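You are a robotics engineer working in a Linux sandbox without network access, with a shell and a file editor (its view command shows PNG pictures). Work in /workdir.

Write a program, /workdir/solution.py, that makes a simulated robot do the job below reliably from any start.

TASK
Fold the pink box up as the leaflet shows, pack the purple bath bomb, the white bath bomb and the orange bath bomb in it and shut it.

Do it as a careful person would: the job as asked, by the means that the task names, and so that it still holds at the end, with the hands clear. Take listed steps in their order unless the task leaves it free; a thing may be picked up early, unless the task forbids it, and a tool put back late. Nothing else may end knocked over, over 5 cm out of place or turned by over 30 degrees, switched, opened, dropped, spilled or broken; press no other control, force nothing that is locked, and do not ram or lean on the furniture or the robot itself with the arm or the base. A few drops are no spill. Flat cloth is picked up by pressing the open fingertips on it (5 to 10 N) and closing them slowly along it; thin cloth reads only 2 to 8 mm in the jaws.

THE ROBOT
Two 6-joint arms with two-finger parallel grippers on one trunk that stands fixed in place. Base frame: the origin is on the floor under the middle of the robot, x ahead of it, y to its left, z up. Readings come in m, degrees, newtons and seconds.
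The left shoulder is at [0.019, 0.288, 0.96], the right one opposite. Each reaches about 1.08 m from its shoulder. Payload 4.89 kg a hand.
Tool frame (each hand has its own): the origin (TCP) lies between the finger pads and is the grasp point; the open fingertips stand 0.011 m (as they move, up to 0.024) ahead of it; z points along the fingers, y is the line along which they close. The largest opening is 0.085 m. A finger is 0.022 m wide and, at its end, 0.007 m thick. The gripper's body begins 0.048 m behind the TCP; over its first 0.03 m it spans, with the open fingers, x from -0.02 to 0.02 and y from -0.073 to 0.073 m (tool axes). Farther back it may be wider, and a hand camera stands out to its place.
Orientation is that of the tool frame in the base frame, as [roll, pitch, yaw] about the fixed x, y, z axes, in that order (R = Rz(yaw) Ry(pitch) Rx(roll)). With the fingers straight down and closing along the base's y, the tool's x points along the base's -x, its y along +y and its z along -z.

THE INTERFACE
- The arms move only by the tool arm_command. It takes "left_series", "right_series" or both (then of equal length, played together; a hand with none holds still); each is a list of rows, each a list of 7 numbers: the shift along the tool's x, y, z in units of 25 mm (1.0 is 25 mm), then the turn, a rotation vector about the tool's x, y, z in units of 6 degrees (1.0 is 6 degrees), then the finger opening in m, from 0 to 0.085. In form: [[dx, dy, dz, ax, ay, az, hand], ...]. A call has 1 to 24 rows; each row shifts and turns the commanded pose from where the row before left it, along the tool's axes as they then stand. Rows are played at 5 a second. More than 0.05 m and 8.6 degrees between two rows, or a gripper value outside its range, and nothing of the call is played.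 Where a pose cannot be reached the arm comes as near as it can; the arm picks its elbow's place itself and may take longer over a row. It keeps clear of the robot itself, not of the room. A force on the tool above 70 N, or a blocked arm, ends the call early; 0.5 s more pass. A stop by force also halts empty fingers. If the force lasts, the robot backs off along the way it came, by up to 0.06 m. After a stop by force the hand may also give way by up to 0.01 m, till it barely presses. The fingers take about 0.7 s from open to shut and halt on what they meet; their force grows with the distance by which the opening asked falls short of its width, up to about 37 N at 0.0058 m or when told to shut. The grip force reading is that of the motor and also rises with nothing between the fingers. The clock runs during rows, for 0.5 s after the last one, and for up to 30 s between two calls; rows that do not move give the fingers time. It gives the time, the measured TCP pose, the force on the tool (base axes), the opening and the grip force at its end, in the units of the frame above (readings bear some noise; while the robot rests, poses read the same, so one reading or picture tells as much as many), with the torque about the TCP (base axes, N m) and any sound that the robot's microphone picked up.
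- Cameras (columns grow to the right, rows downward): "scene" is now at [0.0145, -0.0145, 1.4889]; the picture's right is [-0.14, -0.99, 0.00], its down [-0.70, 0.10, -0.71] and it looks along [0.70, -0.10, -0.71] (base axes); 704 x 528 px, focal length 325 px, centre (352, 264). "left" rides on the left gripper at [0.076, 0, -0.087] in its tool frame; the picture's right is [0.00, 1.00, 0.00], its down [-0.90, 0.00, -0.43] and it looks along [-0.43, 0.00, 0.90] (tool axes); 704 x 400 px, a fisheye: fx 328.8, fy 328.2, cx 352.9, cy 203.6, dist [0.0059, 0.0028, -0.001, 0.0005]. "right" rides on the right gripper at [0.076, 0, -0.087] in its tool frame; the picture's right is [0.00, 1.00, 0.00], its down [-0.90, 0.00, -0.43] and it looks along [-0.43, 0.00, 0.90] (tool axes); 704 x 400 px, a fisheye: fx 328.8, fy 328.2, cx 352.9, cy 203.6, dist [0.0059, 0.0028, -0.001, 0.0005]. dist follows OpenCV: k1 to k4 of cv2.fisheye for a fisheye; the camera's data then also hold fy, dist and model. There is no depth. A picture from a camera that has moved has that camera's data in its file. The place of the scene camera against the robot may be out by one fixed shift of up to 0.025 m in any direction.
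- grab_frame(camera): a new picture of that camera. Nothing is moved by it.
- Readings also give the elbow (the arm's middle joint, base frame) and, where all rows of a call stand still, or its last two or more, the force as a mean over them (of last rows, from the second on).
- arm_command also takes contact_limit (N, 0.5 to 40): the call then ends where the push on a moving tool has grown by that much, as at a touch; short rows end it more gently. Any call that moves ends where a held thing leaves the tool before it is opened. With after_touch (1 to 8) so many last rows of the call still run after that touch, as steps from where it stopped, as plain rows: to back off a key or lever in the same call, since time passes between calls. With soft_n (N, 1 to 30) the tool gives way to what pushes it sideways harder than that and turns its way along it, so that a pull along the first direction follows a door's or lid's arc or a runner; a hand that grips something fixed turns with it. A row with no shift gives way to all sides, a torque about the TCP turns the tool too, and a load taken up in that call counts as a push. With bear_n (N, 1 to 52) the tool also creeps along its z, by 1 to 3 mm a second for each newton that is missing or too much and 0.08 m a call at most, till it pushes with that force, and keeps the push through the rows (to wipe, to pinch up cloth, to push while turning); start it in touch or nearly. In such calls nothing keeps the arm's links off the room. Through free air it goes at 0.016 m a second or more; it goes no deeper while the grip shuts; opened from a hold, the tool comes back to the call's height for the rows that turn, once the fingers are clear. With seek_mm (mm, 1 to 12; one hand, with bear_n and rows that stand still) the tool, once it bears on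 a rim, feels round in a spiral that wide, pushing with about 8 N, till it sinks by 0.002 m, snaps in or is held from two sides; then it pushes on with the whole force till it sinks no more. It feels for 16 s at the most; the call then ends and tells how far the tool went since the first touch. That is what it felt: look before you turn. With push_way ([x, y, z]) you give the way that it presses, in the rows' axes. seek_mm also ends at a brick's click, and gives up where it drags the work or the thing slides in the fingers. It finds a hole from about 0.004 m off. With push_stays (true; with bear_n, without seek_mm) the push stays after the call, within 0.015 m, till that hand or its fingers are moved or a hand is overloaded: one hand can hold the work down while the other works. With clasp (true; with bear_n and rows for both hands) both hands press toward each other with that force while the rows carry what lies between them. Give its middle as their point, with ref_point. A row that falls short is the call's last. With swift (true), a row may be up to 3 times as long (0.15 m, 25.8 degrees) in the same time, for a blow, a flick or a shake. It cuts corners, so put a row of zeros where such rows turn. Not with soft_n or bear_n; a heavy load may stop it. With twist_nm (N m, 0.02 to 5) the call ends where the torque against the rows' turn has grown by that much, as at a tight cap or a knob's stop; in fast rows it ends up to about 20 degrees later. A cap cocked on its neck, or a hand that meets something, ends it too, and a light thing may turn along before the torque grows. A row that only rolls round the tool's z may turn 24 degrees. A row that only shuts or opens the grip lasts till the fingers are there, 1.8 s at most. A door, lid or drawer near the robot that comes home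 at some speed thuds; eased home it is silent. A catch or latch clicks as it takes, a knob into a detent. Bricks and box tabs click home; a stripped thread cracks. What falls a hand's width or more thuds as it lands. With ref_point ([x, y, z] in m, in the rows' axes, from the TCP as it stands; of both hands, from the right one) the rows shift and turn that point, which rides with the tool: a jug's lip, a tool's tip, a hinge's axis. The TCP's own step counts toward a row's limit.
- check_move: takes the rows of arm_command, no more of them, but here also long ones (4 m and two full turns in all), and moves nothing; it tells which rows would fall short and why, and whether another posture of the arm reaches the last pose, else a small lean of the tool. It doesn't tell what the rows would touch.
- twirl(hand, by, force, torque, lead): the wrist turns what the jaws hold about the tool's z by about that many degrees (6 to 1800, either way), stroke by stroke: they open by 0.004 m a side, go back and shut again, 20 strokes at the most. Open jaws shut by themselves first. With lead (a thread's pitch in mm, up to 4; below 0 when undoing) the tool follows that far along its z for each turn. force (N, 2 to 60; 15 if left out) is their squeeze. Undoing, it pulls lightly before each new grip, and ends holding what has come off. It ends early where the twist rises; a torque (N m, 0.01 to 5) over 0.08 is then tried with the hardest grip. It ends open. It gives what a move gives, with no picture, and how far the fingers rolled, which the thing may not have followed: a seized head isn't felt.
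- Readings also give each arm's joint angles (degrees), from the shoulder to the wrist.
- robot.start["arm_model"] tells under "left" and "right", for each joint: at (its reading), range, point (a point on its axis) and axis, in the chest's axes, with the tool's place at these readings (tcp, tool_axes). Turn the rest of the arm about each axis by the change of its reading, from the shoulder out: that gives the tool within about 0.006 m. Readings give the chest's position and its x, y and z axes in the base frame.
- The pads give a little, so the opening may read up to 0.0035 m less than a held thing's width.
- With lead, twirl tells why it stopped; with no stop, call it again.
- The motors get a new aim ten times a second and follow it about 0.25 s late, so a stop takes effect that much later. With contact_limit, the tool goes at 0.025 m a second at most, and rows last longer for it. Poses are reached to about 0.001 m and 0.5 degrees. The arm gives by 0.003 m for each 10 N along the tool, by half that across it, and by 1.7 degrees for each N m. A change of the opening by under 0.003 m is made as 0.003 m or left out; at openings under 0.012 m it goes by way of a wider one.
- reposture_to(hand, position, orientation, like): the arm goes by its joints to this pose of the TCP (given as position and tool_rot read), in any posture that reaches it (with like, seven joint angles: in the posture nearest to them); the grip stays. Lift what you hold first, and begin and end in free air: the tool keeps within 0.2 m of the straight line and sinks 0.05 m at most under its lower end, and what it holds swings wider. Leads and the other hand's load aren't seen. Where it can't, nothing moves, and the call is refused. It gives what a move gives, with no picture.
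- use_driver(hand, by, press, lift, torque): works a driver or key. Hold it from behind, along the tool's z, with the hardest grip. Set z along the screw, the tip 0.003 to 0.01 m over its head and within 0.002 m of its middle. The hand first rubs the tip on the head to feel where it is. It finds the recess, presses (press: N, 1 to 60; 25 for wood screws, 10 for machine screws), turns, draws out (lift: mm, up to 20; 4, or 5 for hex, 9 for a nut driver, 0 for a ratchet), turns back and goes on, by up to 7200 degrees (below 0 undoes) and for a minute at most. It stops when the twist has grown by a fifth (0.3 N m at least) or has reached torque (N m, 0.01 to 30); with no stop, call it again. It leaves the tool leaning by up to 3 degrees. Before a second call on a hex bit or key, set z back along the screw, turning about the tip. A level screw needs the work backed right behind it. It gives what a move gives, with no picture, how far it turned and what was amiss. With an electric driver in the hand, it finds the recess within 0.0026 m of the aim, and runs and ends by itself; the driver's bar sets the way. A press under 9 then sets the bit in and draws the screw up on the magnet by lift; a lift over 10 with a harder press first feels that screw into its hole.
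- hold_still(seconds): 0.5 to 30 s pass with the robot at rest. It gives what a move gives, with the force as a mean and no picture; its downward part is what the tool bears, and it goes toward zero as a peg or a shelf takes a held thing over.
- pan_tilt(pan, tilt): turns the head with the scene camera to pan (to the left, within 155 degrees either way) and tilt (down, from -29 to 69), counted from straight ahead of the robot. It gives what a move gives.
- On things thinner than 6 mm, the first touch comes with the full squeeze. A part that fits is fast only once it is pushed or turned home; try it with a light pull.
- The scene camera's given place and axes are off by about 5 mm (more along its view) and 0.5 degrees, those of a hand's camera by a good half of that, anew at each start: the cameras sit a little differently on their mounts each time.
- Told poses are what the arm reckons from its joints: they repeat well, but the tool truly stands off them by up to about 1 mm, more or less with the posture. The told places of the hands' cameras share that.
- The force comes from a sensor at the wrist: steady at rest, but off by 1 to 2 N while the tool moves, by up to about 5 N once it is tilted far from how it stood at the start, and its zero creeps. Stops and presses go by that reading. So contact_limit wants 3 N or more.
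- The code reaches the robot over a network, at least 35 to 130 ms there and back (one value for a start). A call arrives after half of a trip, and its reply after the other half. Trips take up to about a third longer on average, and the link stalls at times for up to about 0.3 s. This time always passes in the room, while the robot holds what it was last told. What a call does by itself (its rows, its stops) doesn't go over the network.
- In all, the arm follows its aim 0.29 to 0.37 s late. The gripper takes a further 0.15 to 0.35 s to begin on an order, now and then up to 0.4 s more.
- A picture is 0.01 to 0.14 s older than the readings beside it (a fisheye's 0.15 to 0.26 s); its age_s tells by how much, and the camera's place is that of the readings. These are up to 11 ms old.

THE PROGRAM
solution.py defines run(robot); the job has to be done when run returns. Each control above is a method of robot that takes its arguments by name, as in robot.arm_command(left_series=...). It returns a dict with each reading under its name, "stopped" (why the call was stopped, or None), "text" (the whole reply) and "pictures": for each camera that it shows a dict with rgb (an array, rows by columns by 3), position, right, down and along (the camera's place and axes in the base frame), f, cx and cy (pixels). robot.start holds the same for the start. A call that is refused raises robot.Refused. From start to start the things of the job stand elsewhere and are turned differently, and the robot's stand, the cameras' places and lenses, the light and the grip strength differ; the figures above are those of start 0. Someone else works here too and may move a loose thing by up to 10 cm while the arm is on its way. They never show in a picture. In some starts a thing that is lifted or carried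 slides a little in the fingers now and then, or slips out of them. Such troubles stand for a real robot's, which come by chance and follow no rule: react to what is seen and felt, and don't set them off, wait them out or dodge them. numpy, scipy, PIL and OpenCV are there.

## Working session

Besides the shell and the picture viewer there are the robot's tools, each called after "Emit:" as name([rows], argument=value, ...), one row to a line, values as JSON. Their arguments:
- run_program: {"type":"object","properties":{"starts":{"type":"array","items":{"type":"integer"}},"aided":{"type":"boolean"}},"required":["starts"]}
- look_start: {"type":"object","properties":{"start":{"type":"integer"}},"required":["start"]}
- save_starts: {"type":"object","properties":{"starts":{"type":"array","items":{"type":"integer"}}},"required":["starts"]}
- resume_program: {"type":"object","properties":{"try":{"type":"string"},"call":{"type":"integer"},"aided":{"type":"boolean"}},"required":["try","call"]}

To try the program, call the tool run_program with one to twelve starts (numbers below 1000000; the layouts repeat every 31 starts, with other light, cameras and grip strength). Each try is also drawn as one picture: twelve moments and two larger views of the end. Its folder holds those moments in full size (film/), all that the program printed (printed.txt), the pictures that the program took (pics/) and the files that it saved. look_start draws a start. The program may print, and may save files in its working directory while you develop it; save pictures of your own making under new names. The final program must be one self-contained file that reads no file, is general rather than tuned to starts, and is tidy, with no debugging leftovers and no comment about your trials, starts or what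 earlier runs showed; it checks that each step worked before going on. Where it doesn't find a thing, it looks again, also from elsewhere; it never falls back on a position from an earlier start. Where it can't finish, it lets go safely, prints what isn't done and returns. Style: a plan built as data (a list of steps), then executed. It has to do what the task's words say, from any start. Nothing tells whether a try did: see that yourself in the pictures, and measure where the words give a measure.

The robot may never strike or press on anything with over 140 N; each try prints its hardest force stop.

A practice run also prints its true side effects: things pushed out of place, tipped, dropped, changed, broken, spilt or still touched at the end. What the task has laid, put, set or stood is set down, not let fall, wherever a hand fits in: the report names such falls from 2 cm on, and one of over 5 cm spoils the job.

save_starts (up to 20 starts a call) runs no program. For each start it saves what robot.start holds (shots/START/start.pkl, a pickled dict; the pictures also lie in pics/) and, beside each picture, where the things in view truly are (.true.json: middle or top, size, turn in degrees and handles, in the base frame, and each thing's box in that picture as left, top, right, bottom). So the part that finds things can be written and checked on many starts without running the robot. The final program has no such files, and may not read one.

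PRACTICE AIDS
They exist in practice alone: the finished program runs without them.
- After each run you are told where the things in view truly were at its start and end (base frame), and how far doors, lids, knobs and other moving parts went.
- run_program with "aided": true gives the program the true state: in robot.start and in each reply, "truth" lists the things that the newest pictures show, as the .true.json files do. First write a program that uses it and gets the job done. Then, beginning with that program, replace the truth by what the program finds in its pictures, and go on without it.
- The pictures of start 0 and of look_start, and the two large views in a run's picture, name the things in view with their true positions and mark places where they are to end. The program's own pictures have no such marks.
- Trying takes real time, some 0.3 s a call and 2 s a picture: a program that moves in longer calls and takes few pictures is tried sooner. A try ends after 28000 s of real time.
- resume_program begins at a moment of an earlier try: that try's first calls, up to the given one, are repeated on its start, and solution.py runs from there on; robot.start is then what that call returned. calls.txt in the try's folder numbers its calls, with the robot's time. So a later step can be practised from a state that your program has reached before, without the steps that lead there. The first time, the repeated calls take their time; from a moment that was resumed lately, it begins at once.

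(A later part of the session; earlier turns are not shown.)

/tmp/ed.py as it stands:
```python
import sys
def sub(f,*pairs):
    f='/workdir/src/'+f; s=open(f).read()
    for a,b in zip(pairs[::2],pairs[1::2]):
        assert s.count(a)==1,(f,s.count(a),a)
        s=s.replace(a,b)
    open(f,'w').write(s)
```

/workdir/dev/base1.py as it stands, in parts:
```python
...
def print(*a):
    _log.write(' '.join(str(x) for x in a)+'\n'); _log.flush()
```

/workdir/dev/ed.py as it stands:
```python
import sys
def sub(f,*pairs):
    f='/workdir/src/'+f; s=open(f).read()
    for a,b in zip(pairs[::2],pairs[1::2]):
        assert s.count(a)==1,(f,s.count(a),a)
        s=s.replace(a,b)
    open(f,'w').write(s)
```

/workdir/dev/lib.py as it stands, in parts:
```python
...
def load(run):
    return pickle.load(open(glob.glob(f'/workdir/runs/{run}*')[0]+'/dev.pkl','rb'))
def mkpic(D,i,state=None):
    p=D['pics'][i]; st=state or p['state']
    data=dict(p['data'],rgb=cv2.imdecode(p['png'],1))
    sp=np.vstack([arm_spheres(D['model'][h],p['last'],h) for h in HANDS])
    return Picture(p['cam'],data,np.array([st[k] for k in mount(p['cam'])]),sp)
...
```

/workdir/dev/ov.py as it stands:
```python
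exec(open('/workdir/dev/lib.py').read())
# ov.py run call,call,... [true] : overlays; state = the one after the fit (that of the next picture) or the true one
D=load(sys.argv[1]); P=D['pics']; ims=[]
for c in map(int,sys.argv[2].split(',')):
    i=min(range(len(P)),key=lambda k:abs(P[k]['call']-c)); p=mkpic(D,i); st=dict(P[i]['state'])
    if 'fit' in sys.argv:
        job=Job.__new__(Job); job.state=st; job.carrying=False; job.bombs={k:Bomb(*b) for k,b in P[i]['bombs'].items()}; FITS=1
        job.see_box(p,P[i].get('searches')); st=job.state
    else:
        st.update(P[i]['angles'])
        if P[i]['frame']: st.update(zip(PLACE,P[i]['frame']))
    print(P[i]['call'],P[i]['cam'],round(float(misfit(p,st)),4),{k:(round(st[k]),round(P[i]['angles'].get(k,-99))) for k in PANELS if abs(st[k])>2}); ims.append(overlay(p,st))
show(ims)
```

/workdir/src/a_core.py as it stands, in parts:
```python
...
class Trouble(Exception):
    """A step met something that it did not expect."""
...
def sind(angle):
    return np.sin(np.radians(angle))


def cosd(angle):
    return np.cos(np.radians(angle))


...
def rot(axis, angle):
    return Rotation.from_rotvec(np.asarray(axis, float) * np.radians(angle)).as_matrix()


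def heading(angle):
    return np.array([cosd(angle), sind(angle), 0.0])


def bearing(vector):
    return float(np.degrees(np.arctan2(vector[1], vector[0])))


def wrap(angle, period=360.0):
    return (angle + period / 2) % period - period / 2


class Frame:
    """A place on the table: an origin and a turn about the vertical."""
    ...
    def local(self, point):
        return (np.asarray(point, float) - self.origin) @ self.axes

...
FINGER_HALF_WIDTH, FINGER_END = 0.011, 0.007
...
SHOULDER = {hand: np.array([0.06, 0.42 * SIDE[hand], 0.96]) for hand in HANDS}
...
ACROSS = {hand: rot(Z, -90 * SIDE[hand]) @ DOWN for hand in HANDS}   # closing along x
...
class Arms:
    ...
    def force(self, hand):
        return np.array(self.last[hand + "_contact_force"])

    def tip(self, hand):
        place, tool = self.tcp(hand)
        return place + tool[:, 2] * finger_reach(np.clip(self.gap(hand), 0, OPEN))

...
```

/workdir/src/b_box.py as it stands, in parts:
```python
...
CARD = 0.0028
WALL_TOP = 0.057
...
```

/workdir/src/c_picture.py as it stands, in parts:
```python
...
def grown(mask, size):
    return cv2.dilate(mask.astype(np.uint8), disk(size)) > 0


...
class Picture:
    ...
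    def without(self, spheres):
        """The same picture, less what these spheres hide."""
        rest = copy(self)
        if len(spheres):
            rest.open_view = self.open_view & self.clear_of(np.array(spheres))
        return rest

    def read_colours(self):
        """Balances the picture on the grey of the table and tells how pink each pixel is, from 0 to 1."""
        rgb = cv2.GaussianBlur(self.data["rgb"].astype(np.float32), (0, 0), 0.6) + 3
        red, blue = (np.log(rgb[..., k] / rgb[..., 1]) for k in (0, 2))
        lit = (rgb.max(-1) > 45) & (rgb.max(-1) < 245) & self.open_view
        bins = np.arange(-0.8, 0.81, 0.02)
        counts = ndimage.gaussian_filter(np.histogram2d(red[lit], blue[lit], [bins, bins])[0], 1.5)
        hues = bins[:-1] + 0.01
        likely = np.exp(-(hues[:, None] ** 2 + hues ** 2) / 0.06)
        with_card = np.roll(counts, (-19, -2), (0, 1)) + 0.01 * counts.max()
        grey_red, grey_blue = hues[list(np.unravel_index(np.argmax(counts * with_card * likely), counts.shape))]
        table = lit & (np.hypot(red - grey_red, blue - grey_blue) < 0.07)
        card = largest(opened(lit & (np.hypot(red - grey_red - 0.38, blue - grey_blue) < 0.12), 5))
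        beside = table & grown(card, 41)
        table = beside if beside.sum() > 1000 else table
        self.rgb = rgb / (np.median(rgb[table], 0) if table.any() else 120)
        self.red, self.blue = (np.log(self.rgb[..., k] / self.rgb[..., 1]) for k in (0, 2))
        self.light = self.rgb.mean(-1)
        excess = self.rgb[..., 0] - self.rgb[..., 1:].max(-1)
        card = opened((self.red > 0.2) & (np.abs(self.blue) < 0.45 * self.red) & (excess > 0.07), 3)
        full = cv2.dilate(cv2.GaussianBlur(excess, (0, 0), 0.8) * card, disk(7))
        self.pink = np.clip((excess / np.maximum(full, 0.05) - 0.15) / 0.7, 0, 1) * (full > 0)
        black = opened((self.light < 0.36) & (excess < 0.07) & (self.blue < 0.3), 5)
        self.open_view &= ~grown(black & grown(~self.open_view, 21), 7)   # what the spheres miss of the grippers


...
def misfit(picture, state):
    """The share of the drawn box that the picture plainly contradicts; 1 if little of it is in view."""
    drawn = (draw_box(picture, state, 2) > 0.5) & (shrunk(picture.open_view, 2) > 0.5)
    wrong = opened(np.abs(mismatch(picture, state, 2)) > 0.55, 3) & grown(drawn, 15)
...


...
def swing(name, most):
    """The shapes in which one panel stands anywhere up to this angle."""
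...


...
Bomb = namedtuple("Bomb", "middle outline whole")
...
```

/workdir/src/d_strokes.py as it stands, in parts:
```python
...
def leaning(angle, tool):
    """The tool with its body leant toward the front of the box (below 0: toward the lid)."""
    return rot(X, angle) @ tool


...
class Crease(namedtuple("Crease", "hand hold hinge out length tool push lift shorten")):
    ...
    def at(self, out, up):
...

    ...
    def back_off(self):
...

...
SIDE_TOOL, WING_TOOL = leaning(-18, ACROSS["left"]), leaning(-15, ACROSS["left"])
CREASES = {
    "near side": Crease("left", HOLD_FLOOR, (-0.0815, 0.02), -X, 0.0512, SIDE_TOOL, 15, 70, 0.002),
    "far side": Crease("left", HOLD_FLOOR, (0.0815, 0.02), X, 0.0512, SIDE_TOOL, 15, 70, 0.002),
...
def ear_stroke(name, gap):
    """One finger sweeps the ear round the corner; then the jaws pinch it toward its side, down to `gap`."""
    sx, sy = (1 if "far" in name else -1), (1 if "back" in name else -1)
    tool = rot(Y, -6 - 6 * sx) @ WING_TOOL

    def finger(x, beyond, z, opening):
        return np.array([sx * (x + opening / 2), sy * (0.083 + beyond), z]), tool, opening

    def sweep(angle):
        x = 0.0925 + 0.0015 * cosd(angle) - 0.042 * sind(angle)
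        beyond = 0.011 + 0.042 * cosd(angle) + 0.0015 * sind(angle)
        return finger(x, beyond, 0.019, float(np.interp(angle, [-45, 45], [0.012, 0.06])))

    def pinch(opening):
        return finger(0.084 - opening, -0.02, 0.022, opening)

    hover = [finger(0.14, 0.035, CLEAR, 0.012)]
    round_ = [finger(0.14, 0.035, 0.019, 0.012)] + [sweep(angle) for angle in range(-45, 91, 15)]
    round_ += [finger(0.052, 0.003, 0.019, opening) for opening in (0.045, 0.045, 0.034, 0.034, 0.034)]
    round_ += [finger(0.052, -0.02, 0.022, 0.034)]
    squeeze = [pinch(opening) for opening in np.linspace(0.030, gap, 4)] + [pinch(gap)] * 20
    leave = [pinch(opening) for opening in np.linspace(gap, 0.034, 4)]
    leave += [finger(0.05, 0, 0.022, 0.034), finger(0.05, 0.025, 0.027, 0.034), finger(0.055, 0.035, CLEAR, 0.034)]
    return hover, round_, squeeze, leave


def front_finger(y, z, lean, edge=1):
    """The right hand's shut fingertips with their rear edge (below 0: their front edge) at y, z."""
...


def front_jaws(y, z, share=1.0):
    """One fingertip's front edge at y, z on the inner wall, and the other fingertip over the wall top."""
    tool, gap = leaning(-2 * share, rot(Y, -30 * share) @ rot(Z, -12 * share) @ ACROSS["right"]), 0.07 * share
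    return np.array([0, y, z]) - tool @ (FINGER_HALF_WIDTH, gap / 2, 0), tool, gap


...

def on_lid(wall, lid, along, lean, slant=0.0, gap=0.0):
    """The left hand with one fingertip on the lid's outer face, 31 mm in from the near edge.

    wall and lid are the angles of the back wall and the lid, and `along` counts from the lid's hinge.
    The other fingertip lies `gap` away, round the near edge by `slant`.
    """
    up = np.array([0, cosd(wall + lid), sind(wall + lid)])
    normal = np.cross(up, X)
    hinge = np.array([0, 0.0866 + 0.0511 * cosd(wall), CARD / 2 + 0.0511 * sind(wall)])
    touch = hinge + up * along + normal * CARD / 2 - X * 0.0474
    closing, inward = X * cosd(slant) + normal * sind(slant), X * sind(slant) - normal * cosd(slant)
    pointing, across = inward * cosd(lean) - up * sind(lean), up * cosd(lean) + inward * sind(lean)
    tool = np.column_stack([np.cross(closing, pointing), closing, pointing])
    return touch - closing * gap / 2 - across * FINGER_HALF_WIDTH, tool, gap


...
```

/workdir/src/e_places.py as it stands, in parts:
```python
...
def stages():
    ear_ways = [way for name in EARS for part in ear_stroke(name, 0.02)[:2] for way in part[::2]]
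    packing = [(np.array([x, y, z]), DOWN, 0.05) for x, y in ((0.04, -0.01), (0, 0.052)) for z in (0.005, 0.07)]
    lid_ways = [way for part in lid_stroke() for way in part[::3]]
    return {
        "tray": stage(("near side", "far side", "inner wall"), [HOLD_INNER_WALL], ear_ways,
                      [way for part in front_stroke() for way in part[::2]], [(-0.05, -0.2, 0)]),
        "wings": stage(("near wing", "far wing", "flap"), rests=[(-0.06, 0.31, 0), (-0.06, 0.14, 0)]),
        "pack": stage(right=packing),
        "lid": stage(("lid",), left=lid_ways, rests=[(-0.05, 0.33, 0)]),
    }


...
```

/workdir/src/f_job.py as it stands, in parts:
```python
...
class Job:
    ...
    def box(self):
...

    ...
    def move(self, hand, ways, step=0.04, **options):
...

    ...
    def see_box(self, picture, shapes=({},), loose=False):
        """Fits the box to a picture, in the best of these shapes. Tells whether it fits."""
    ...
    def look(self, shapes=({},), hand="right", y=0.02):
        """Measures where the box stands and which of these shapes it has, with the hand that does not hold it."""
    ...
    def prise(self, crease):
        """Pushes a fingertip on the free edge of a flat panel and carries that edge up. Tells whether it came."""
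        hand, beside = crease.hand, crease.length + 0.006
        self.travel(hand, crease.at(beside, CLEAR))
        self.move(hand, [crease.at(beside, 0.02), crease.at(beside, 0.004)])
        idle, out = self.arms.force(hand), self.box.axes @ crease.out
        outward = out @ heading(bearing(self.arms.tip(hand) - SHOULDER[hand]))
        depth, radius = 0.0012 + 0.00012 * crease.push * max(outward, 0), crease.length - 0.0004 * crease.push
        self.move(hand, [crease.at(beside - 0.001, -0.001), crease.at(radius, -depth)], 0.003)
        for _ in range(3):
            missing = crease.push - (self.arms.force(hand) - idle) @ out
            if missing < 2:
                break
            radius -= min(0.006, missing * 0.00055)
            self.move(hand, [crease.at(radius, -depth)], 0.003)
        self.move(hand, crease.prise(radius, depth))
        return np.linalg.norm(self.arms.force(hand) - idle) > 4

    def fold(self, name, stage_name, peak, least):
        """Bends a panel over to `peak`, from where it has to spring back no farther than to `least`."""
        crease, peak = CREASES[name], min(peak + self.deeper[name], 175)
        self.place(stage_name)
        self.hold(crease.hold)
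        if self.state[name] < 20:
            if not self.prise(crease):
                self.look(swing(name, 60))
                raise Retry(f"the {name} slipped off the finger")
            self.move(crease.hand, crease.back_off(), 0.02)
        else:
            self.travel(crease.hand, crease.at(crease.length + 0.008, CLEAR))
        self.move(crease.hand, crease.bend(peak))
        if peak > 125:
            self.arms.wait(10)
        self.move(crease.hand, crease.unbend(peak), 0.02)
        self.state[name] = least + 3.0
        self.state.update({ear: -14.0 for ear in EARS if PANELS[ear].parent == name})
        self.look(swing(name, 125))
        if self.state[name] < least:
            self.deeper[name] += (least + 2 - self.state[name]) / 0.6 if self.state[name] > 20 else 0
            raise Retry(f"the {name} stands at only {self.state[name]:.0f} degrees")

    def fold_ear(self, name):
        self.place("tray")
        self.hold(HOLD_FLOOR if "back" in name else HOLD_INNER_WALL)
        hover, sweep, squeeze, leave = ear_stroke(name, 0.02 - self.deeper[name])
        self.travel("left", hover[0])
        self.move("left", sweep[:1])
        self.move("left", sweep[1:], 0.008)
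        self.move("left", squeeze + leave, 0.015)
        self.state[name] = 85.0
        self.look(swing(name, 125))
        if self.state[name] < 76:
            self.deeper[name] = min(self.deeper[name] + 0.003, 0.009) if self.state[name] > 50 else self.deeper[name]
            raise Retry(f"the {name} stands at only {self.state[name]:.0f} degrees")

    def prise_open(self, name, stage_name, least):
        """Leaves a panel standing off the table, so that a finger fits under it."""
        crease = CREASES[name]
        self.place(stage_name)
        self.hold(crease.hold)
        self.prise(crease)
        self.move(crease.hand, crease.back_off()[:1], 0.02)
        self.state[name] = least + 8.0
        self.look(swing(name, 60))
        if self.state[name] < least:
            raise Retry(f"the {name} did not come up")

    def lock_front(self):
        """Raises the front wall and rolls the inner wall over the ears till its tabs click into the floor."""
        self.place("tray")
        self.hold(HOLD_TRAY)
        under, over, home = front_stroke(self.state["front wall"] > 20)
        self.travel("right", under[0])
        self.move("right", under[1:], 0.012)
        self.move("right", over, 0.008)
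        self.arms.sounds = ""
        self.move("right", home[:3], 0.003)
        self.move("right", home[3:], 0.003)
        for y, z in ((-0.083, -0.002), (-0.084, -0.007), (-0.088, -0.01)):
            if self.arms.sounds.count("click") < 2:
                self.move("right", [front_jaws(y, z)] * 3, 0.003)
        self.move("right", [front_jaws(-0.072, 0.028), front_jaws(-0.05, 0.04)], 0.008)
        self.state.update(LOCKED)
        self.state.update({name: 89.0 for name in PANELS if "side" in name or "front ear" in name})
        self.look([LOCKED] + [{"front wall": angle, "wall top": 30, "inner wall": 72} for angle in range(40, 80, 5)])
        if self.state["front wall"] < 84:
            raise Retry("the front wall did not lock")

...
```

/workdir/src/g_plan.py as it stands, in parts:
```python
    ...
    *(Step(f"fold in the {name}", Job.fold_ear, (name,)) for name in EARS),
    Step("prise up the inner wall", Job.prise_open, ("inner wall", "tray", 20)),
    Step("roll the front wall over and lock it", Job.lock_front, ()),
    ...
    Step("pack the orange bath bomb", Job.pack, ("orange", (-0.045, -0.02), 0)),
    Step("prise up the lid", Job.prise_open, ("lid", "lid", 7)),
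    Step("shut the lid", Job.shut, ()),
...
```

View /workdir/v/o.png

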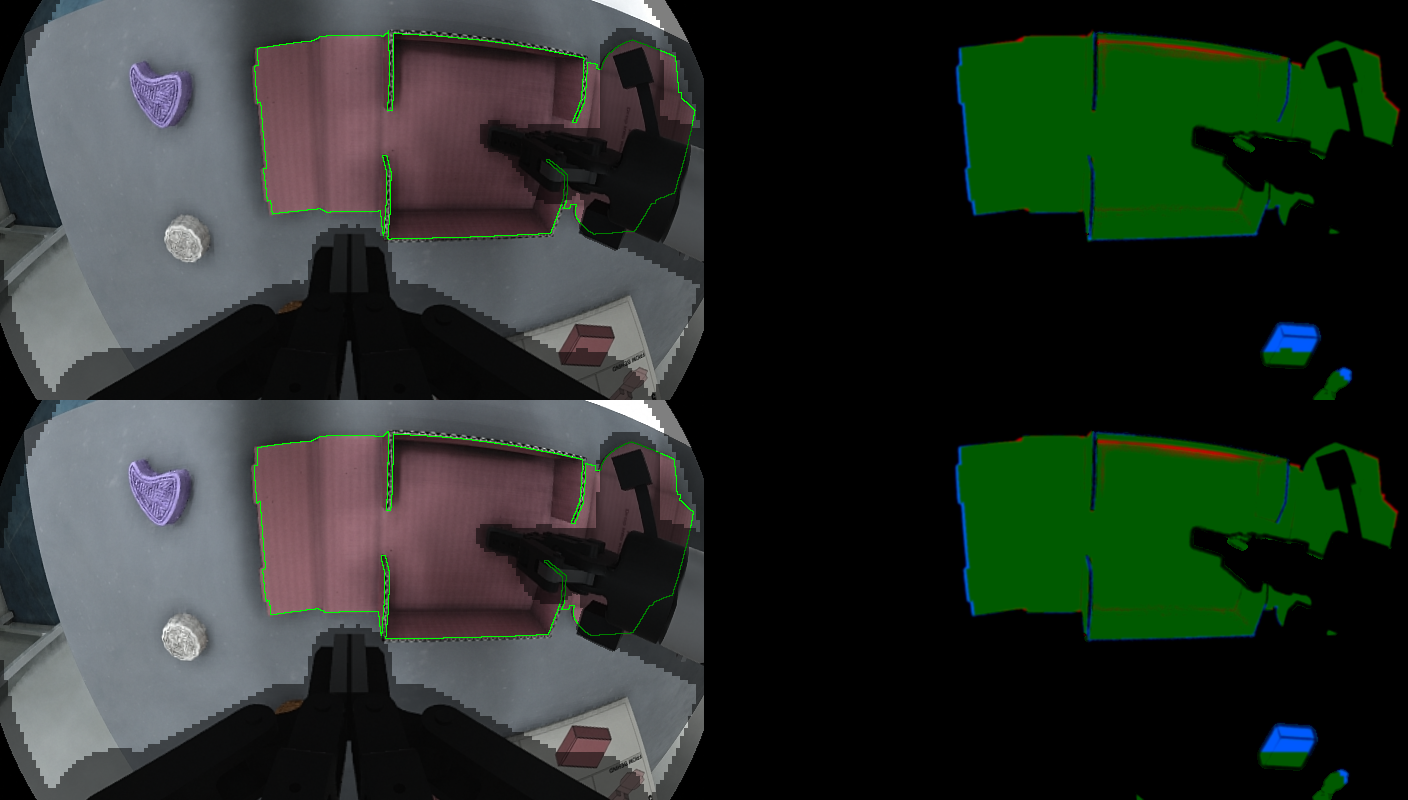

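```bash
cd /workdir; sed -i 's/print(re.sub(r/print(re.sub(r" *stops so far.*? N|; the commanded pose is now the measured one","",re.sub(r/; s/l.rstrip()))$/l.rstrip())))/' lg; ./lg 050_start0 59 68; ./lg 050_start0 94 110;  ./lg 050_start8 39 48; ./lg 050_start8 73 86
```

```text
#### /workdir/runs/050_start0
== 2 fold up the far side (call 59, real 178s)
  60 143s travel<travel l[145.8 9.5 94.0] F[-0.9 0.8 1.0] g0
  61 144s prise<fold l[145.6 9.4 7.3] F[-0.4 0.6 1.1] g0
  62 146s prise<fold l[138.3 9.4 3.7] F[12.5 0.2 4.8] g0
  63 147s prise<fold l[138.0 9.7 3.6] F[15.0 -0.2 3.5] g0
  64 151s prise<fold l[103.1 9.4 40.9] F[-0.2 -0.2 0.5] g0 fs:3
  65 155s view<look l[10.9 89.6 182.2] F[0.1 0.1 -0.5] g0
 * see left ok mis0.000 @(0.725,0.017,0.7405,-1.3) err[-0.2 -1.0 0.5]0.21 ns:86 fs:0/3 nbe:-11 nfe:-14/-11 cpu0.5
!! Retry the far side slipped off the finger
== 2 fold up the far side (call 66, real 205s)
  67 159s travel<travel l[145.9 10.2 93.1] F[-0.5 0.2 1.3] g0
  68 160s prise<fold l[146.3 8.6 7.6] F[-0.5 0.4 0.9] g0
#### /workdir/runs/050_start0
== 5 fold in the far front ear (call 94, real 328s)
  95 248s travel<park l[-164.4 341.3 340.5] F[-0.0 0.2 -0.7] g0
  96 250s release<hold r[-4.6 -1.1 11.6] F[-1.2 -0.8 -1.5] g0
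  97 252s travel<press r[-0.8 -176.4 74.6] F[-1.5 -0.5 -0.8] g0
  98 255s press<hold r[0.5 -176.0 11.4] F[-1.5 -0.3 -0.3] g0
  99 257s press<hold r[0.5 -176.0 3.3] F[-13.1 -1.5 35.4] g0
  100 258s press<hold r[0.4 -176.0 3.3] F[-3.5 1.1 38.4] g0
  101 261s view<look l[12.3 1.2 180.8] F[-0.0 0.4 -0.1] g0
 * see left ok mis0.000 @(0.721,0.017,0.7405,-0.3) err[-0.5 -0.9 0.5]0.12 ns:87 fs:87 nbe:89 nfe:-12/-11 fbe:88 ffe:-12 cpu0.5
  103 265s travel<travel l[145.5 -118.1 90.5] F[-0.4 -0.4 0.2] g12
  104 267s fold_ear<action l[146.5 -118.0 19.0] F[0.3 -1.3 0.5] g12
  105 272s fold_ear<action l[69.0 -70.6 21.3] F[-0.7 -2.4 0.1] g34 box[-32.5 -1.4]7.9 fs:78 ffe:154
  106 273s fold_ear<action l[68.5 -63.8 22.2] F[-1.4 -1.7 -0.4] g34 box[-32.5 -1.4]7.9 ffe:162
  107 279s fold_ear<action l[71.0 -64.4 22.1] F[-6.8 -3.5 1.3] g20 box[-26.3 -0.8]6.6 ffe:172
  108 282s fold_ear<action l[71.8 -118.4 89.7] F[0.0 -0.2 -1.0] g34 box[-26.3 -0.8]6.6 fs:77 ffe:101
  109 286s view<look l[10.2 -1.0 181.2] F[0.1 -0.2 -0.5] g0 box[-26.3 -0.8]6.6
 * see left BAD mis0.106 @(0.721,0.017,0.7405,-0.3) err[26.2 -2.2 0.5]-6.57 ns:87 fs:87/77 nbe:89 nfe:-12/-11 fbe:88 ffe:85/101 cpu0.7
 * see left ok mis0.014 @(0.694,0.016,0.7405,6.5) err[-0.9 -0.4 0.5]0.22 ns:86 fs:85/77 nbe:89 nfe:-11 fbe:87 ffe:102 cpu0.7
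== 6 fold in the near front ear (call 110, real 384s)
#### /workdir/runs/050_start8
== 2 fold up the far side (call 39, real 127s)
  40 102s travel<travel l[146.3 9.6 93.4] F[0.1 -0.7 -0.1] g0
  41 103s prise<fold l[145.4 9.3 7.7] F[0.6 -0.4 0.2] g0
  42 105s prise<fold l[137.5 9.8 3.5] F[13.4 0.3 3.0] g0
  43 106s prise<fold l[136.7 10.0 3.3] F[14.8 0.6 2.2] g0
  44 110s prise<fold l[102.3 10.2 40.6] F[0.4 -1.0 -0.3] g0 box[-2.1 -0.6]0.2 fs:3
  45 114s view<look l[10.6 89.1 182.4] F[0.6 0.3 -0.4] g0 box[-2.0 -0.7]0.1
 * see left ok mis0.002 @(0.730,0.190,0.7394,-44.0) err[0.8 0.9 -0.6]0.34 ns:86/87 fs:0/3 nbe:-13 nfe:-14/-13 cpu0.4
!! Retry the far side slipped off the finger
== 2 fold up the far side (call 46, real 149s)
  47 118s travel<travel l[145.7 10.4 93.5] F[0.4 -0.1 -0.5] g0
  48 119s prise<fold l[145.6 9.4 7.5] F[0.9 -0.8 0.3] g0
#### /workdir/runs/050_start8
== 5 fold in the far front ear (call 73, real 267s)
  74 202s travel<park l[-237.4 4.5 315.5] F[0.4 -0.3 0.4] g0
  75 204s release<hold r[0.9 -3.8 11.3] F[0.3 -0.6 -1.2] g0 box[0.2 -2.7]-0.1
  76 206s travel<press r[-0.7 -176.2 76.3] F[-0.2 -0.1 -0.8] g0 box[0.2 -2.7]-0.1
  77 209s press<hold r[0.6 -175.8 10.7] F[0.3 -0.1 -0.7] g0 box[0.2 -2.7]-0.1
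  78 211s press<hold r[0.1 -175.5 4.8] F[-2.4 -6.9 33.1] g0 box[0.3 -2.6]-0.2
  79 212s press<hold r[0.1 -175.5 4.8] F[-1.2 -1.6 36.2] g0 box[0.3 -2.6]-0.2
  80 214s view<look l[9.8 0.2 180.6] F[-0.1 -0.1 0.3] g0 box[0.3 -2.6]-0.2
 * see left ok mis0.000 @(0.727,0.190,0.7394,-43.7) err[-0.4 0.0 -0.6]0.12 ns:87 fs:86 nbe:86/88 nfe:-14/-13 fbe:86/88 ffe:-14/-12 cpu0.4
  82 218s travel<travel l[145.6 -118.3 89.7] F[0.7 -0.7 0.3] g12
  83 220s fold_ear<action l[145.9 -118.4 19.0] F[0.6 -0.4 0.6] g12
  84 222s fold_ear<action l[112.9 -129.8 28.1] F[0.9 -0.4 0.3] g61 r[-3.9 -173.1 6.2] F[1.2 -1.8 2.4] g0 box[-39.3 -2.7]7.9 ns:87 fs:90 ffe:-3 stopped in row 10 (right hand): the force on the tool passed its limit at 70 N (the readings are from after the stop); the commanded pose is now the measured on
!! Trouble stopped in row 10 (right hand): the force on the tool passed its limit at 70 N (the readings are from after the stop)
  85 228s travel<park l[-240.2 5.6 313.9] F[0.9 -0.2 -0.5] g0 box[-39.6 -2.4]8.2 fs:87 ffe:-5
  86 232s travel<park r[257.4 -513.1 315.8] F[0.1 -0.1 -0.6] g0 box[-39.4 -2.5]8.0
 * bombs p[-9 -262]e[-6 2] w[57 -372]e[3 -0] o[150 -274]e[1 -1]
```

```bash
cd /workdir; for r in 050_start0 050_start1 050_start2 050_start8; do echo $r; ./lg $r | grep -E "prise<fold|^== [12] " | grep -vE "\[-?[0-9.]+ -?[0-9.]+ 7\.[0-9]\]" | cut -c1-110 | sed 's/prise<fold//; s/(call.*//' ; done
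```

```text
050_start0
== 1 fold up the near side 
  51 110s  l[-136.7 9.5 3.5] F[-8.6 -0.7 4.8] g0
  52 112s  l[-135.7 9.5 3.5] F[-16.9 1.4 6.5] g0
  53 115s  l[-106.9 9.5 47.4] F[-16.9 3.0 21.6] g0 box[2.9 1.0]-0.4 ns:60
== 2 fold up the far side 
  62 146s  l[138.3 9.4 3.7] F[12.5 0.2 4.8] g0
  63 147s  l[138.0 9.7 3.6] F[15.0 -0.2 3.5] g0
  64 151s  l[103.1 9.4 40.9] F[-0.2 -0.2 0.5] g0 fs:3
== 2 fold up the far side 
  69 162s  l[138.0 9.3 3.8] F[10.1 -0.2 4.4] g0
  70 163s  l[137.6 9.4 3.8] F[16.0 -1.6 3.7] g0
  71 167s  l[107.1 9.9 46.5] F[9.1 1.6 12.3] g0 fs:65
050_start1
== 1 fold up the near side 
  41 92s  l[-137.7 9.4 3.3] F[-11.2 1.3 6.4] g0
  43 97s  l[-105.9 9.3 48.5] F[-15.4 1.2 20.4] g0 ns:64
== 2 fold up the far side 
  51 126s  l[145.8 9.6 6.9] F[-0.2 -0.7 0.8] g0
  52 128s  l[137.6 9.1 3.2] F[8.5 -2.5 5.0] g0
  53 130s  l[135.8 9.3 3.2] F[15.9 -3.7 3.2] g0
  54 133s  l[108.2 10.0 46.9] F[13.3 -0.5 14.5] g0 box[-2.1 0.3]0.6 fs:60
050_start2
== 1 fold up the near side 
  51 110s  l[-137.0 10.0 1.9] F[-10.2 3.6 -0.8] g0
  52 111s  l[-136.2 9.9 1.8] F[-13.1 2.3 1.1] g0
  53 114s  l[-105.0 9.9 46.9] F[-12.8 1.5 16.1] g0 box[3.2 -0.6]0.0 ns:64
== 2 fold up the far side 
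  61 143s  l[146.3 9.3 8.1] F[1.0 0.9 -0.2] g0
  62 145s  l[137.7 9.7 3.3] F[12.7 0.9 0.7] g0
  63 146s  l[136.7 9.9 3.4] F[15.2 0.2 -0.1] g0
  64 149s  l[107.4 10.3 48.0] F[11.7 0.5 11.3] g0 fs:62
050_start8
== 1 fold up the near side 
  31 70s  l[-137.3 9.7 2.2] F[-8.6 -0.8 2.6] g0
  32 71s  l[-136.3 9.9 2.0] F[-15.9 1.2 3.4] g0
  33 74s  l[-106.3 10.1 46.7] F[-15.0 -2.5 19.2] g0 box[2.5 -1.0]-0.4 ns:63
== 2 fold up the far side 
  42 105s  l[137.5 9.8 3.5] F[13.4 0.3 3.0] g0
  43 106s  l[136.7 10.0 3.3] F[14.8 0.6 2.2] g0
  44 110s  l[102.3 10.2 40.6] F[0.4 -1.0 -0.3] g0 box[-2.1 -0.6]0.2 fs:3
== 2 fold up the far side 
  49 121s  l[137.1 9.5 3.5] F[10.9 -0.8 4.3] g0
  50 122s  l[136.6 9.5 3.5] F[17.8 2.2 3.5] g0
  51 126s  l[106.9 9.9 45.8] F[11.2 -0.1 12.3] g0 fs:64
```

```bash
cd /workdir; ./lg 050_start2 100 111 | grep -E "see|==" ; python3 dev/ov.py 050_start2 111
```

```text
 * see left ok mis0.000 @(0.775,0.155,0.7398,1.7) err[-0.1 -1.1 -0.2]-0.26 ns:86/87 fs:86 nbe:86/88 nfe:-13 fbe:86/88 ffe:93/92 cpu0.8
== 6 fold in the near front ear (call 103, real 351s)
 * see left ok mis0.007 @(0.775,0.155,0.7398,1.7) err[0.3 -1.0 -0.2]-0.27 ns:86/88 fs:86 nbe:86/88 nfe:120/90 fbe:86/88 ffe:93/92 cpu0.8
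== 7 prise up the inner wall (call 111, real 382s)
111 left 0.0084 {'near side': (88, 88), 'near back ear': (88, 88), 'near front ear': (90, 90), 'far side': (86, 86), 'far back ear': (88, 88), 'far front ear': (92, 92)}
```

View /workdir/v/o.png

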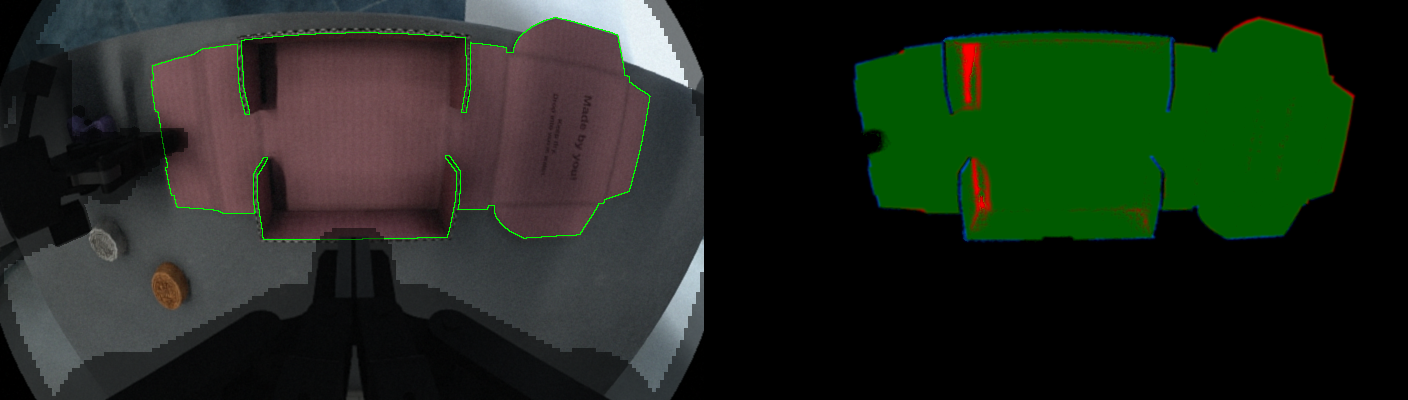

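```bash
cd /workdir; cat > /tmp/a.py <<'E'
exec(open('/workdir/dev/lib.py').read())
D=load('050_start2'); P=D['pics']; i=[k for k in range(len(P)) if P[k]['call']==111][0]; p=mkpic(D,i)
for x in range(232,286,2): print(x, p.data['rgb'][75,x], round(float(p.red[75,x]),2), round(float(p.blue[75,x]),2), round(float(p.light[75,x]),2), round(float(p.pink[75,x]),2))
for x in range(136,166,2): print(x, p.data['rgb'][100,x], round(float(p.red[100,x]),2), round(float(p.blue[100,x]),2), round(float(p.light[100,x]),2), round(float(p.pink[100,x]),2))
E
python3 /tmp/a.py
```

```text
232 [97 66 69] 0.43 0.02 1.19 1.0
234 [98 65 67] 0.44 0.01 1.18 1.0
236 [95 62 67] 0.45 0.04 1.16 1.0
238 [95 69 72] 0.37 0.02 1.13 0.93
240 [40 34 32] 0.21 -0.06 0.68 0.22
242 [94 91 89] 0.11 -0.05 1.2 0.46
244 [40 25 28] 0.44 0.06 0.56 0.89
246 [45 28 31] 0.52 0.08 0.55 1.0
248 [48 30 31] 0.53 0.03 0.56 1.0
250 [43 25 28] 0.56 0.06 0.51 1.0
252 [39 23 24] 0.54 0.03 0.47 1.0
254 [34 21 22] 0.51 0.02 0.42 0.93
256 [32 19 20] 0.5 0.02 0.39 0.97
258 [24 16 18] 0.41 0.07 0.33 0.61
260 [13  9 12] 0.31 0.13 0.21 0.15
262 [10 11 10] 0.04 -0.05 0.2 0.0
264 [15 15 13] 0.08 -0.1 0.24 0.0
266 [18 13 15] 0.25 0.03 0.26 0.93
268 [14 12 12] 0.2 0.01 0.25 0.52
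270 [23 17 18] 0.31 0.03 0.32 0.94
272 [24 18 20] 0.31 0.04 0.34 0.56
274 [23 16 15] 0.36 -0.05 0.33 0.33
276 [38 24 25] 0.46 -0.0 0.49 0.55
278 [81 55 58] 0.43 0.02 0.96 1.0
280 [89 59 65] 0.44 0.05 1.07 1.0
282 [88 57 63] 0.47 0.05 1.06 1.0
284 [89 57 61] 0.48 0.03 1.07 1.0
136 [43 48 47] -0.03 -0.02 0.72 0.0
138 [47 51 53] -0.01 0.0 0.77 0.0
140 [47 50 52] 0.0 0.01 0.79 0.0
142 [52 54 54] 0.02 -0.02 0.83 0.0
144 [59 61 62] 0.02 -0.02 0.91 0.0
146 [54 57 57] 0.01 -0.02 0.88 0.0
148 [63 66 65] 0.01 -0.03 0.96 0.0
150 [62 65 64] 0.03 -0.03 0.97 0.0
152 [80 67 66] 0.22 -0.03 1.1 0.43
154 [105  75  77] 0.38 0.0 1.29 1.0
156 [114  80  82] 0.41 0.01 1.38 1.0
158 [116  81  83] 0.41 -0.0 1.42 1.0
160 [113  77  81] 0.43 0.02 1.38 1.0
162 [115  79  84] 0.43 0.03 1.4 1.0
164 [117  82  86] 0.4 0.01 1.43 1.0
```

```bash
cd /workdir; cat > dev/reg.py <<'E'
exec(open('/workdir/dev/lib.py').read())
# reg.py run... : refit all box pictures, report errors
for run in sys.argv[1:]:
    D=load(run); P=D['pics']; E=[]; bad=[]; A=[]; M=[]
    for i,q in enumerate(P):
        if 'searches' not in q or not q['frame']: continue
        p=mkpic(D,i); job=Job.__new__(Job); job.state=dict(q['state']); job.carrying=False; job.packed=[]; job.bombs={k:Bomb(*b) for k,b in q['bombs'].items()}
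        if q['carrying']: continue
        ok=job.see_box(p,q['searches']) or job.see_box(p,q['searches'],True)
        tf=Frame(*q['frame']); e=tf.local(job.box.origin)*1000; E.append([e[0],e[1],wrap(job.box.yaw-tf.yaw)]); M.append(misfit(p.without([(*b.middle+Z*0.011,0.042) for b in job.bombs.values()]),job.state))
        for k in q['searches'][0]:
            if k in q['angles']:
                d=job.state[k]-q['angles'][k]; A.append(d)
                if abs(d)>4: bad.append((q['call'],k,round(job.state[k]),round(q['angles'][k])))
        if not ok: bad.append((q['call'],'BAD'))
    E=np.array(E); print(run,len(E),'mean',E.mean(0).round(2),'max',abs(E).max(0).round(2),'mis',round(float(max(M)),3),bad)
E
python3 dev/reg.py 050_start0 050_start1 050_start2 050_start8 049 &
cp src/c_picture.py /tmp/c_old.py; sleep 3
python3 - <<'E'
exec(open('/workdir/dev/ed.py').read())
sub('c_picture.py', '''        self.open_view &= ~grown(black & grown(~self.open_view, 21), 7)   # what the spheres miss of the grippers
''', '''        self.open_view &= ~grown(black, 7)   # deep shadows, and what the spheres miss of the grippers
''')
E
python3 dev/reg.py 050_start0 050_start1 050_start2 050_start8 049 > /tmp/new.txt; wait; echo; cat /tmp/new.txt
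```

```text
050_start0 17 mean [-0.38 -0.75  0.11] max [2.93 1.32 1.63] mis 0.02 [(134, 'inner wall', 15, 23), (141, 'inner wall', 15, 24), (148, 'inner wall', 15, 25), (155, 'inner wall', 15, 26), (162, 'inner wall', 19, 26)]
050_start1 15 mean [ 0.66 -0.09 -0.06] max [1.05 0.88 0.3 ] mis 0.002 [(116, 'inner wall', 14, 22), (123, 'inner wall', 16, 25), (130, 'inner wall', 15, 26), (137, 'inner wall', 15, 26), (144, 'inner wall', 16, 27)]
050_start2 18 mean [ 0.01 -0.64 -0.26] max [2.79 2.21 0.62] mis 0.007 [(111, 'near front ear', 120, 90), (151, 'wall top', 31, 39), (151, 'inner wall', 79, 74), (164, 'wall top', 33, 39), (177, 'wall top', 34, 39), (190, 'wall top', 32, 39), (203, 'wall top', 33, 38)]
050_start8 19 mean [ 0.02 -0.08  0.1 ] max [0.76 2.25 0.37] mis 0.007 [(159, 'wall top', 32, 40), (172, 'wall top', 33, 40), (185, 'wall top', 30, 40), (198, 'wall top', 31, 40), (211, 'wall top', 32, 40)]
049 6 mean [-0.61  0.75  0.23] max [1.37 1.74 0.35] mis 0.009 []

050_start0 17 mean [-0.38 -0.75  0.11] max [2.93 1.26 1.63] mis 0.02 [(134, 'inner wall', 15, 23), (141, 'inner wall', 15, 24), (148, 'inner wall', 14, 25), (155, 'inner wall', 15, 26), (162, 'inner wall', 18, 26)]
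050_start1 15 mean [ 0.66 -0.09 -0.06] max [1.05 0.84 0.3 ] mis 0.002 [(116, 'inner wall', 15, 22), (123, 'inner wall', 17, 25), (130, 'inner wall', 15, 26), (137, 'inner wall', 17, 26), (144, 'inner wall', 16, 27)]
050_start2 18 mean [-0.05 -0.63 -0.27] max [2.79 2.24 0.62] mis 0.005 [(151, 'wall top', 31, 39), (164, 'wall top', 30, 39), (164, 'inner wall', 79, 74), (177, 'wall top', 33, 39), (190, 'wall top', 32, 39), (203, 'wall top', 33, 38)]
050_start8 19 mean [ 0.03 -0.08  0.1 ] max [0.76 2.3  0.37] mis 0.007 [(159, 'wall top', 32, 40), (172, 'wall top', 33, 40), (185, 'wall top', 30, 40), (198, 'wall top', 31, 40), (211, 'wall top', 32, 40)]
049 6 mean [-0.57  0.77  0.24] max [1.27 1.71 0.37] mis 0.003 []
```

```bash
cd /workdir; python3 - <<'E'
exec(open('/workdir/dev/ed.py').read())
s=open('/workdir/src/d_strokes.py').read()
a=s.index('def front_jaws'); b=s.index('def on_lid')
s=s[:a]+'''def front_jaws(y, z, turn=12, tilt=30, gap=0.07, lean=-2):
    """One fingertip's front corner at y, z on the inner wall; by default the other one is over the wall top."""
    tool = leaning(lean, rot(Y, -tilt) @ rot(Z, -turn) @ ACROSS["right"])
    return np.array([0, y, z]) - tool @ (FINGER_HALF_WIDTH, gap / 2, 0), tool, gap


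def front_stroke():
    """From under the prised inner wall: raise the front wall and tip the inner wall over into the box."""
    under = [front_finger(-0.205, 0.06, 20), front_finger(-0.195, 0.01, 20), front_finger(-0.177, 0.01, 20)]
    up = [front_finger(-0.0865 - radius * cosd(angle), radius * sind(angle), 20) for angle, radius in
          ((15, 0.086), (30, 0.083), (45, 0.083), (60, 0.084), (75, 0.085), (90, 0.085), (100, 0.085))]
    over = [front_finger(-0.083 - 0.037 * cosd(angle) - CARD / 2 * sind(angle),
                         WALL_TOP + 0.037 * sind(angle) - CARD / 2 * cosd(angle),
                         float(np.interp(angle, [135, 165, 180], [20, 10, 0])), np.sign(180 - angle))
            for angle in range(135, 226, 15)]
    spread = [front_jaws(-0.058, 0.032, *share * np.array([12, 30, 0.07, -2])) for share in np.linspace(0, 1, 9)]
    return under, up + over + spread


def front_stroke_again():
    """As front_stroke, for a front wall that has sprung half open: the jaws go astride it."""
    astride = [front_jaws(y, z, 90, 0, gap, lean) for y, z, gap, lean in
               ((-0.09, 0.1, 0.06, 40), (-0.09, 0.069, 0.06, 40), (-0.079, 0.06, 0.045, 40), (-0.064, 0.053, 0.04, 20),
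                (-0.05, 0.042, 0.036, 0), (-0.055, 0.033, 0.033, 0), (-0.058, 0.03, 0.033, 0))]
    spread = [front_jaws(-0.06, 0.03, turn, tilt, gap, 0) for turn, tilt, gap in
              ((84, 4, 0.04), (78, 8, 0.05), (72, 13, 0.06), (66, 18, 0.07), (60, 24, 0.08), (45, 30, 0.08))]
    return astride[:2], astride[2:] + spread + [front_jaws(-0.06, 0.03)]


def front_press(deeper):
    """Push the inner wall upright against the ears, and only then press the wall top down."""
    push = [front_jaws(-0.083 - deeper, 0.023)] * 2
    push += [front_jaws(y - deeper, z) for y, z in np.linspace((-0.084, 0.021), (-0.088, 0.011), 6)]
    return push + [front_jaws(-0.088 - deeper, -0.002 - deeper)] * 3


'''+s[b:]
open('/workdir/src/d_strokes.py','w').write(s)
sub('d_strokes.py', '''        return finger(x, beyond, 0.019, float(np.interp(angle, [-45, 45], [0.012, 0.06])))
''', '''        z = np.interp(angle, [-30, 15], [0.013, 0.019])   # rising, so that the ear's foot clears the flat wall
        return finger(x, beyond, z, float(np.interp(angle, [-45, 45], [0.012, 0.06])))
''', 'round_ = [finger(0.14, 0.035, 0.019, 0.012)]', 'round_ = [finger(0.14, 0.035, 0.013, 0.012)]',
'-X, 0.0512, SIDE_TOOL, 15,', '-X, 0.0512, SIDE_TOOL, 17,', ' X, 0.0512, SIDE_TOOL, 15,', ' X, 0.0512, SIDE_TOOL, 18,')
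sub('e_places.py', '''[way for part in front_stroke() for way in part[::2]], [(-0.05, -0.2, 0)]),''',
'''[way for part in (*front_stroke(), front_press(0)) for way in part[::2]], [(-0.05, -0.2, 0)]),''')
sub('f_job.py', '''        outward = out @ heading(bearing(self.arms.tip(hand) - SHOULDER[hand]))
        depth, radius = 0.0012 + 0.00012 * crease.push * max(outward, 0), crease.length - 0.0004 * crease.push
        self.move(hand, [crease.at(beside - 0.001, -0.001), crease.at(radius, -depth)], 0.003)
''', '''        for depth in (0.001, 0.003):
            self.move(hand, [crease.at(beside, -depth)], 0.003)
            if (self.arms.force(hand) - idle)[2] > 1.5:
                break
        depth += 0.0001 * crease.push * max(out @ heading(bearing(self.arms.tip(hand) - SHOULDER[hand])), 0)
        radius = crease.length - 0.0004 * crease.push
        self.move(hand, [crease.at(radius, -depth)], 0.003)
''',
'''        self.move("left", sweep[1:], 0.008)
''', '''        if self.move("left", sweep[1:], 0.008, contact_limit=16):
            raise Trouble(f"the {name} is stuck")
''', '''        self.state[name] = 85.0
        self.look(swing(name, 125))''', '''        self.state[name] = 85.0
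        self.look(swing(name, 110))''',
'''    def prise_open(self, name, stage_name, least):
        """Leaves a panel standing off the table, so that a finger fits under it."""
''', '''    def prise_open(self, name, stage_name, rest):
        """Leaves a panel standing off the table at about `rest`, so that a finger fits under it."""
''', '''        self.prise(crease)
        self.move(crease.hand, crease.back_off()[:1], 0.02)
        self.state[name] = least + 8.0
        self.look(swing(name, 60))
        if self.state[name] < least:
''', '''        came = self.prise(crease)
        self.move(crease.hand, crease.back_off()[:1], 0.02)
        self.state[name] = rest
        self.look(({},) if came else swing(name, 60))
        if self.state[name] < 0.6 * rest:
''', '''        under, over, home = front_stroke(self.state["front wall"] > 20)
''', '''        under, over = front_stroke_again() if self.state["front wall"] > 20 else front_stroke()
''', '''        self.arms.sounds = ""
        self.move("right", home[:3], 0.003)
        self.move("right", home[3:], 0.003)
        for y, z in ((-0.083, -0.002), (-0.084, -0.007), (-0.088, -0.01)):
            if self.arms.sounds.count("click") < 2:
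                self.move("right", [front_jaws(y, z)] * 3, 0.003)
''', '''        self.move("right", [front_jaws(-0.07, 0.028), front_jaws(-0.079, 0.026)], 0.003)
        self.arms.sounds = ""
        for deeper in (0.0, 0.003, 0.006):
            if self.arms.sounds.count("click") < 2:
                self.move("right", front_press(deeper), 0.003)
''')
sub('g_plan.py', '("inner wall", "tray", 20)', '("inner wall", "tray", 22.0)', '("lid", "lid", 7)', '("lid", "lid", 9.0)')
E
./build strict stop=9 resume=050_start2:138
```

```text
1761 lines 231965 bytes
```

Emit:
resume_program(try="050_start2", call=138, aided=true)

```text
start 2: the program ran to its end; ended at 366 s after 10 calls; force stops 0; side effects: kueh box is still touched; picture: runs/051_start2/film.png
truly, at the start (base frame, m): pink box middle [0.859, 0.227, 0.741], turned -2.0 degrees; purple bath bomb middle [0.772, -0.13, 0.75], turned 161.0 degrees; pink box inside top [0.859, 0.228, 0.743], turned -2.0 degrees; white bath bomb middle [0.904, -0.148, 0.751], turned -137.0 degrees; orange bath bomb middle [0.966, -0.069, 0.75], turned 169.0 degrees; pink box left back ear middle [0.756, 0.342, 0.741], turned to 0.0 degrees (shut 90.0, open 0.0); pink box left side middle [0.752, 0.23, 0.741], turned to -0.0 degrees (shut 90.0, open 0.0); pink box left lid wing middle [0.769, 0.452, 0.741], turned to 0.0 degrees (shut 90.0, open 0.0); pink box left front ear middle [0.749, 0.118, 0.741], turned to -0.0 degrees (shut 90.0, open 0.0); pink box back wall middle [0.863, 0.339, 0.741], turned to -0.0 degrees (shut 90.0, open 0.0); pink box lid middle [0.866, 0.446, 0.741], turned to 0.0 degrees (shut 90.0, open 0.0)
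truly, at the end (base frame, m): pink box middle [0.776, 0.155, 0.741], turned 2.0 degrees; purple bath bomb middle [0.772, -0.13, 0.75], turned 161.0 degrees; pink box inside top [0.776, 0.156, 0.743], turned 2.0 degrees; white bath bomb middle [0.904, -0.148, 0.751], turned -137.0 degrees; orange bath bomb middle [0.966, -0.069, 0.75], turned 169.0 degrees; pink box right back ear middle [0.826, 0.241, 0.767], turned to 87.6 degrees (shut 90.0, open 0.0); pink box left back ear middle [0.719, 0.237, 0.767], turned to 87.5 degrees (shut 90.0, open 0.0); pink box back wall middle [0.771, 0.267, 0.741], turned to 0.2 degrees (shut 90.0, open 0.0); pink box right side middle [0.857, 0.158, 0.767], turned to 89.1 degrees (shut 90.0, open 0.0); pink box left side middle [0.694, 0.152, 0.767], turned to 89.1 degrees (shut 90.0, open 0.0); pink box inner wall middle [0.779, 0.075, 0.769], turned to 100.3 degrees (shut 90.0, open 0.0); pink box front wall middle [0.779, 0.068, 0.767], turned to 89.6 degrees (shut 90.0, open 0.0); pink box wall top middle [0.779, 0.071, 0.793], turned to 78.8 degrees (shut 90.0, open 0.0); pink box right front ear middle [0.831, 0.073, 0.767], turned to 89.6 degrees (shut 90.0, open 0.0); pink box left front ear middle [0.726, 0.07, 0.767], turned to 89.6 degrees (shut 90.0, open 0.0); pink box lid middle [0.767, 0.374, 0.742], turned to -0.2 degrees (shut 90.0, open 0.0)
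truly, parts that move: pink box left back ear turns from 90 (shut) to 0 (open) degrees: 0 at the start, -27.9 to 152 on the way, 87.5 at the end; pink box left side turns from 90 (shut) to 0 (open) degrees: -0 at the start, -0 to 146.8 on the way, 89.1 at the end; pink box left lid wing turns from 90 (shut) to 0 (open) degrees: 0 at the start, 0 to 0.3 on the way, 0.3 at the end; pink box left front ear turns from 90 (shut) to 0 (open) degrees: -0 at the start, -27.9 to 155.1 on the way, 89.6 at the end; pink box back wall turns from 90 (shut) to 0 (open) degrees: -0 at the start, -1.7 to 0.4 on the way, 0.2 at the end; pink box lid turns from 90 (shut) to 0 (open) degrees: 0 at the start, -0.4 to 0.1 on the way, -0.2 at the end; pink box right back ear turns from 90 (shut) to 0 (open) degrees: 0 at the start, -24.3 to 151.8 on the way, 87.6 at the end; pink box right lid wing turns from 90 (shut) to 0 (open) degrees: 0 at the start, 0 to 0.4 on the way, 0.4 at the end
```

```bash
cd /workdir; ./lg; ./build strict stop=9 resume=050_start2:151
```

```text
#### /workdir/runs/051_start2
== 8 roll the front wall over and lock it (call 138, real 488s)
  139 340s travel<travel r[-0.5 -214.9 57.1] F[0.6 -0.7 0.6] g0 box[-0.1 2.2]0.3 ns:87 fs:86 nbe:88 nfe:90 fbe:88 ffe:92 iw:23
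  140 342s lock_front<action r[-0.3 -188.3 6.4] F[0.7 -2.7 0.1] g0 box[-0.1 2.2]0.3 FW:2 wt:3 iw:27
  141 348s lock_front<action r[0.0 -61.5 71.8] F[1.3 -2.0 3.5] g0 box[-0.1 2.2]0.3 FW:90 wt:13 iw:51
  142 352s lock_front<action r[29.7 -53.3 51.8] F[-1.2 2.3 2.4] g70 box[-0.1 2.0]0.3 ffe:89 FW:89 wt:11 iw:126
  143 354s lock_front<action r[29.9 -68.0 44.4] F[1.8 18.9 -1.5] g70 ns:88 fs:88 FW:90 wt:30 iw:131
  144 358s lock_front<action r[30.0 -75.4 34.0] F[-5.3 19.3 26.0] g73 FW:90 wt:80 iw:100 heard: click, click
  145 361s lock_front<action l[2.5 19.5 5.2] F[-1.5 0.6 3.5] g0 r[32.5 -64.2 48.1] F[0.2 -0.1 0.6] g70 wt:79 stopped in row 6 (right hand): the held thing left the tool
  146 362s lock_front<action l[2.5 19.7 3.7] F[6.0 -2.9 43.9] g0 r[30.8 -46.6 58.7] F[0.1 0.1 0.3] g70
  147 366s view<look r[9.6 -110.0 182.7] F[0.3 -0.2 0.0] g0
 * see right ok mis0.009 @(0.775,0.155,0.7398,1.8) err[-0.3 0.7 -0.2]-0.48 ns:89 fs:88 nbe:86/88 nfe:89 fbe:85/88 ffe:89 FW:90 wt:80/79 iw:99/100 cpu0.6
== 9 crease the near wing (call 148, real 542s)
== end real 542s {'ns': 89.1, 'fs': 89.1, 'nbe': 87.5, 'nfe': 89.6, 'fbe': 87.6, 'ffe': 89.6, 'FW': 89.6, 'wt': 78.8, 'iw': 100.3, 'BW': 0.2, 'lid': -0.2}
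1761 lines 232012 bytes
```

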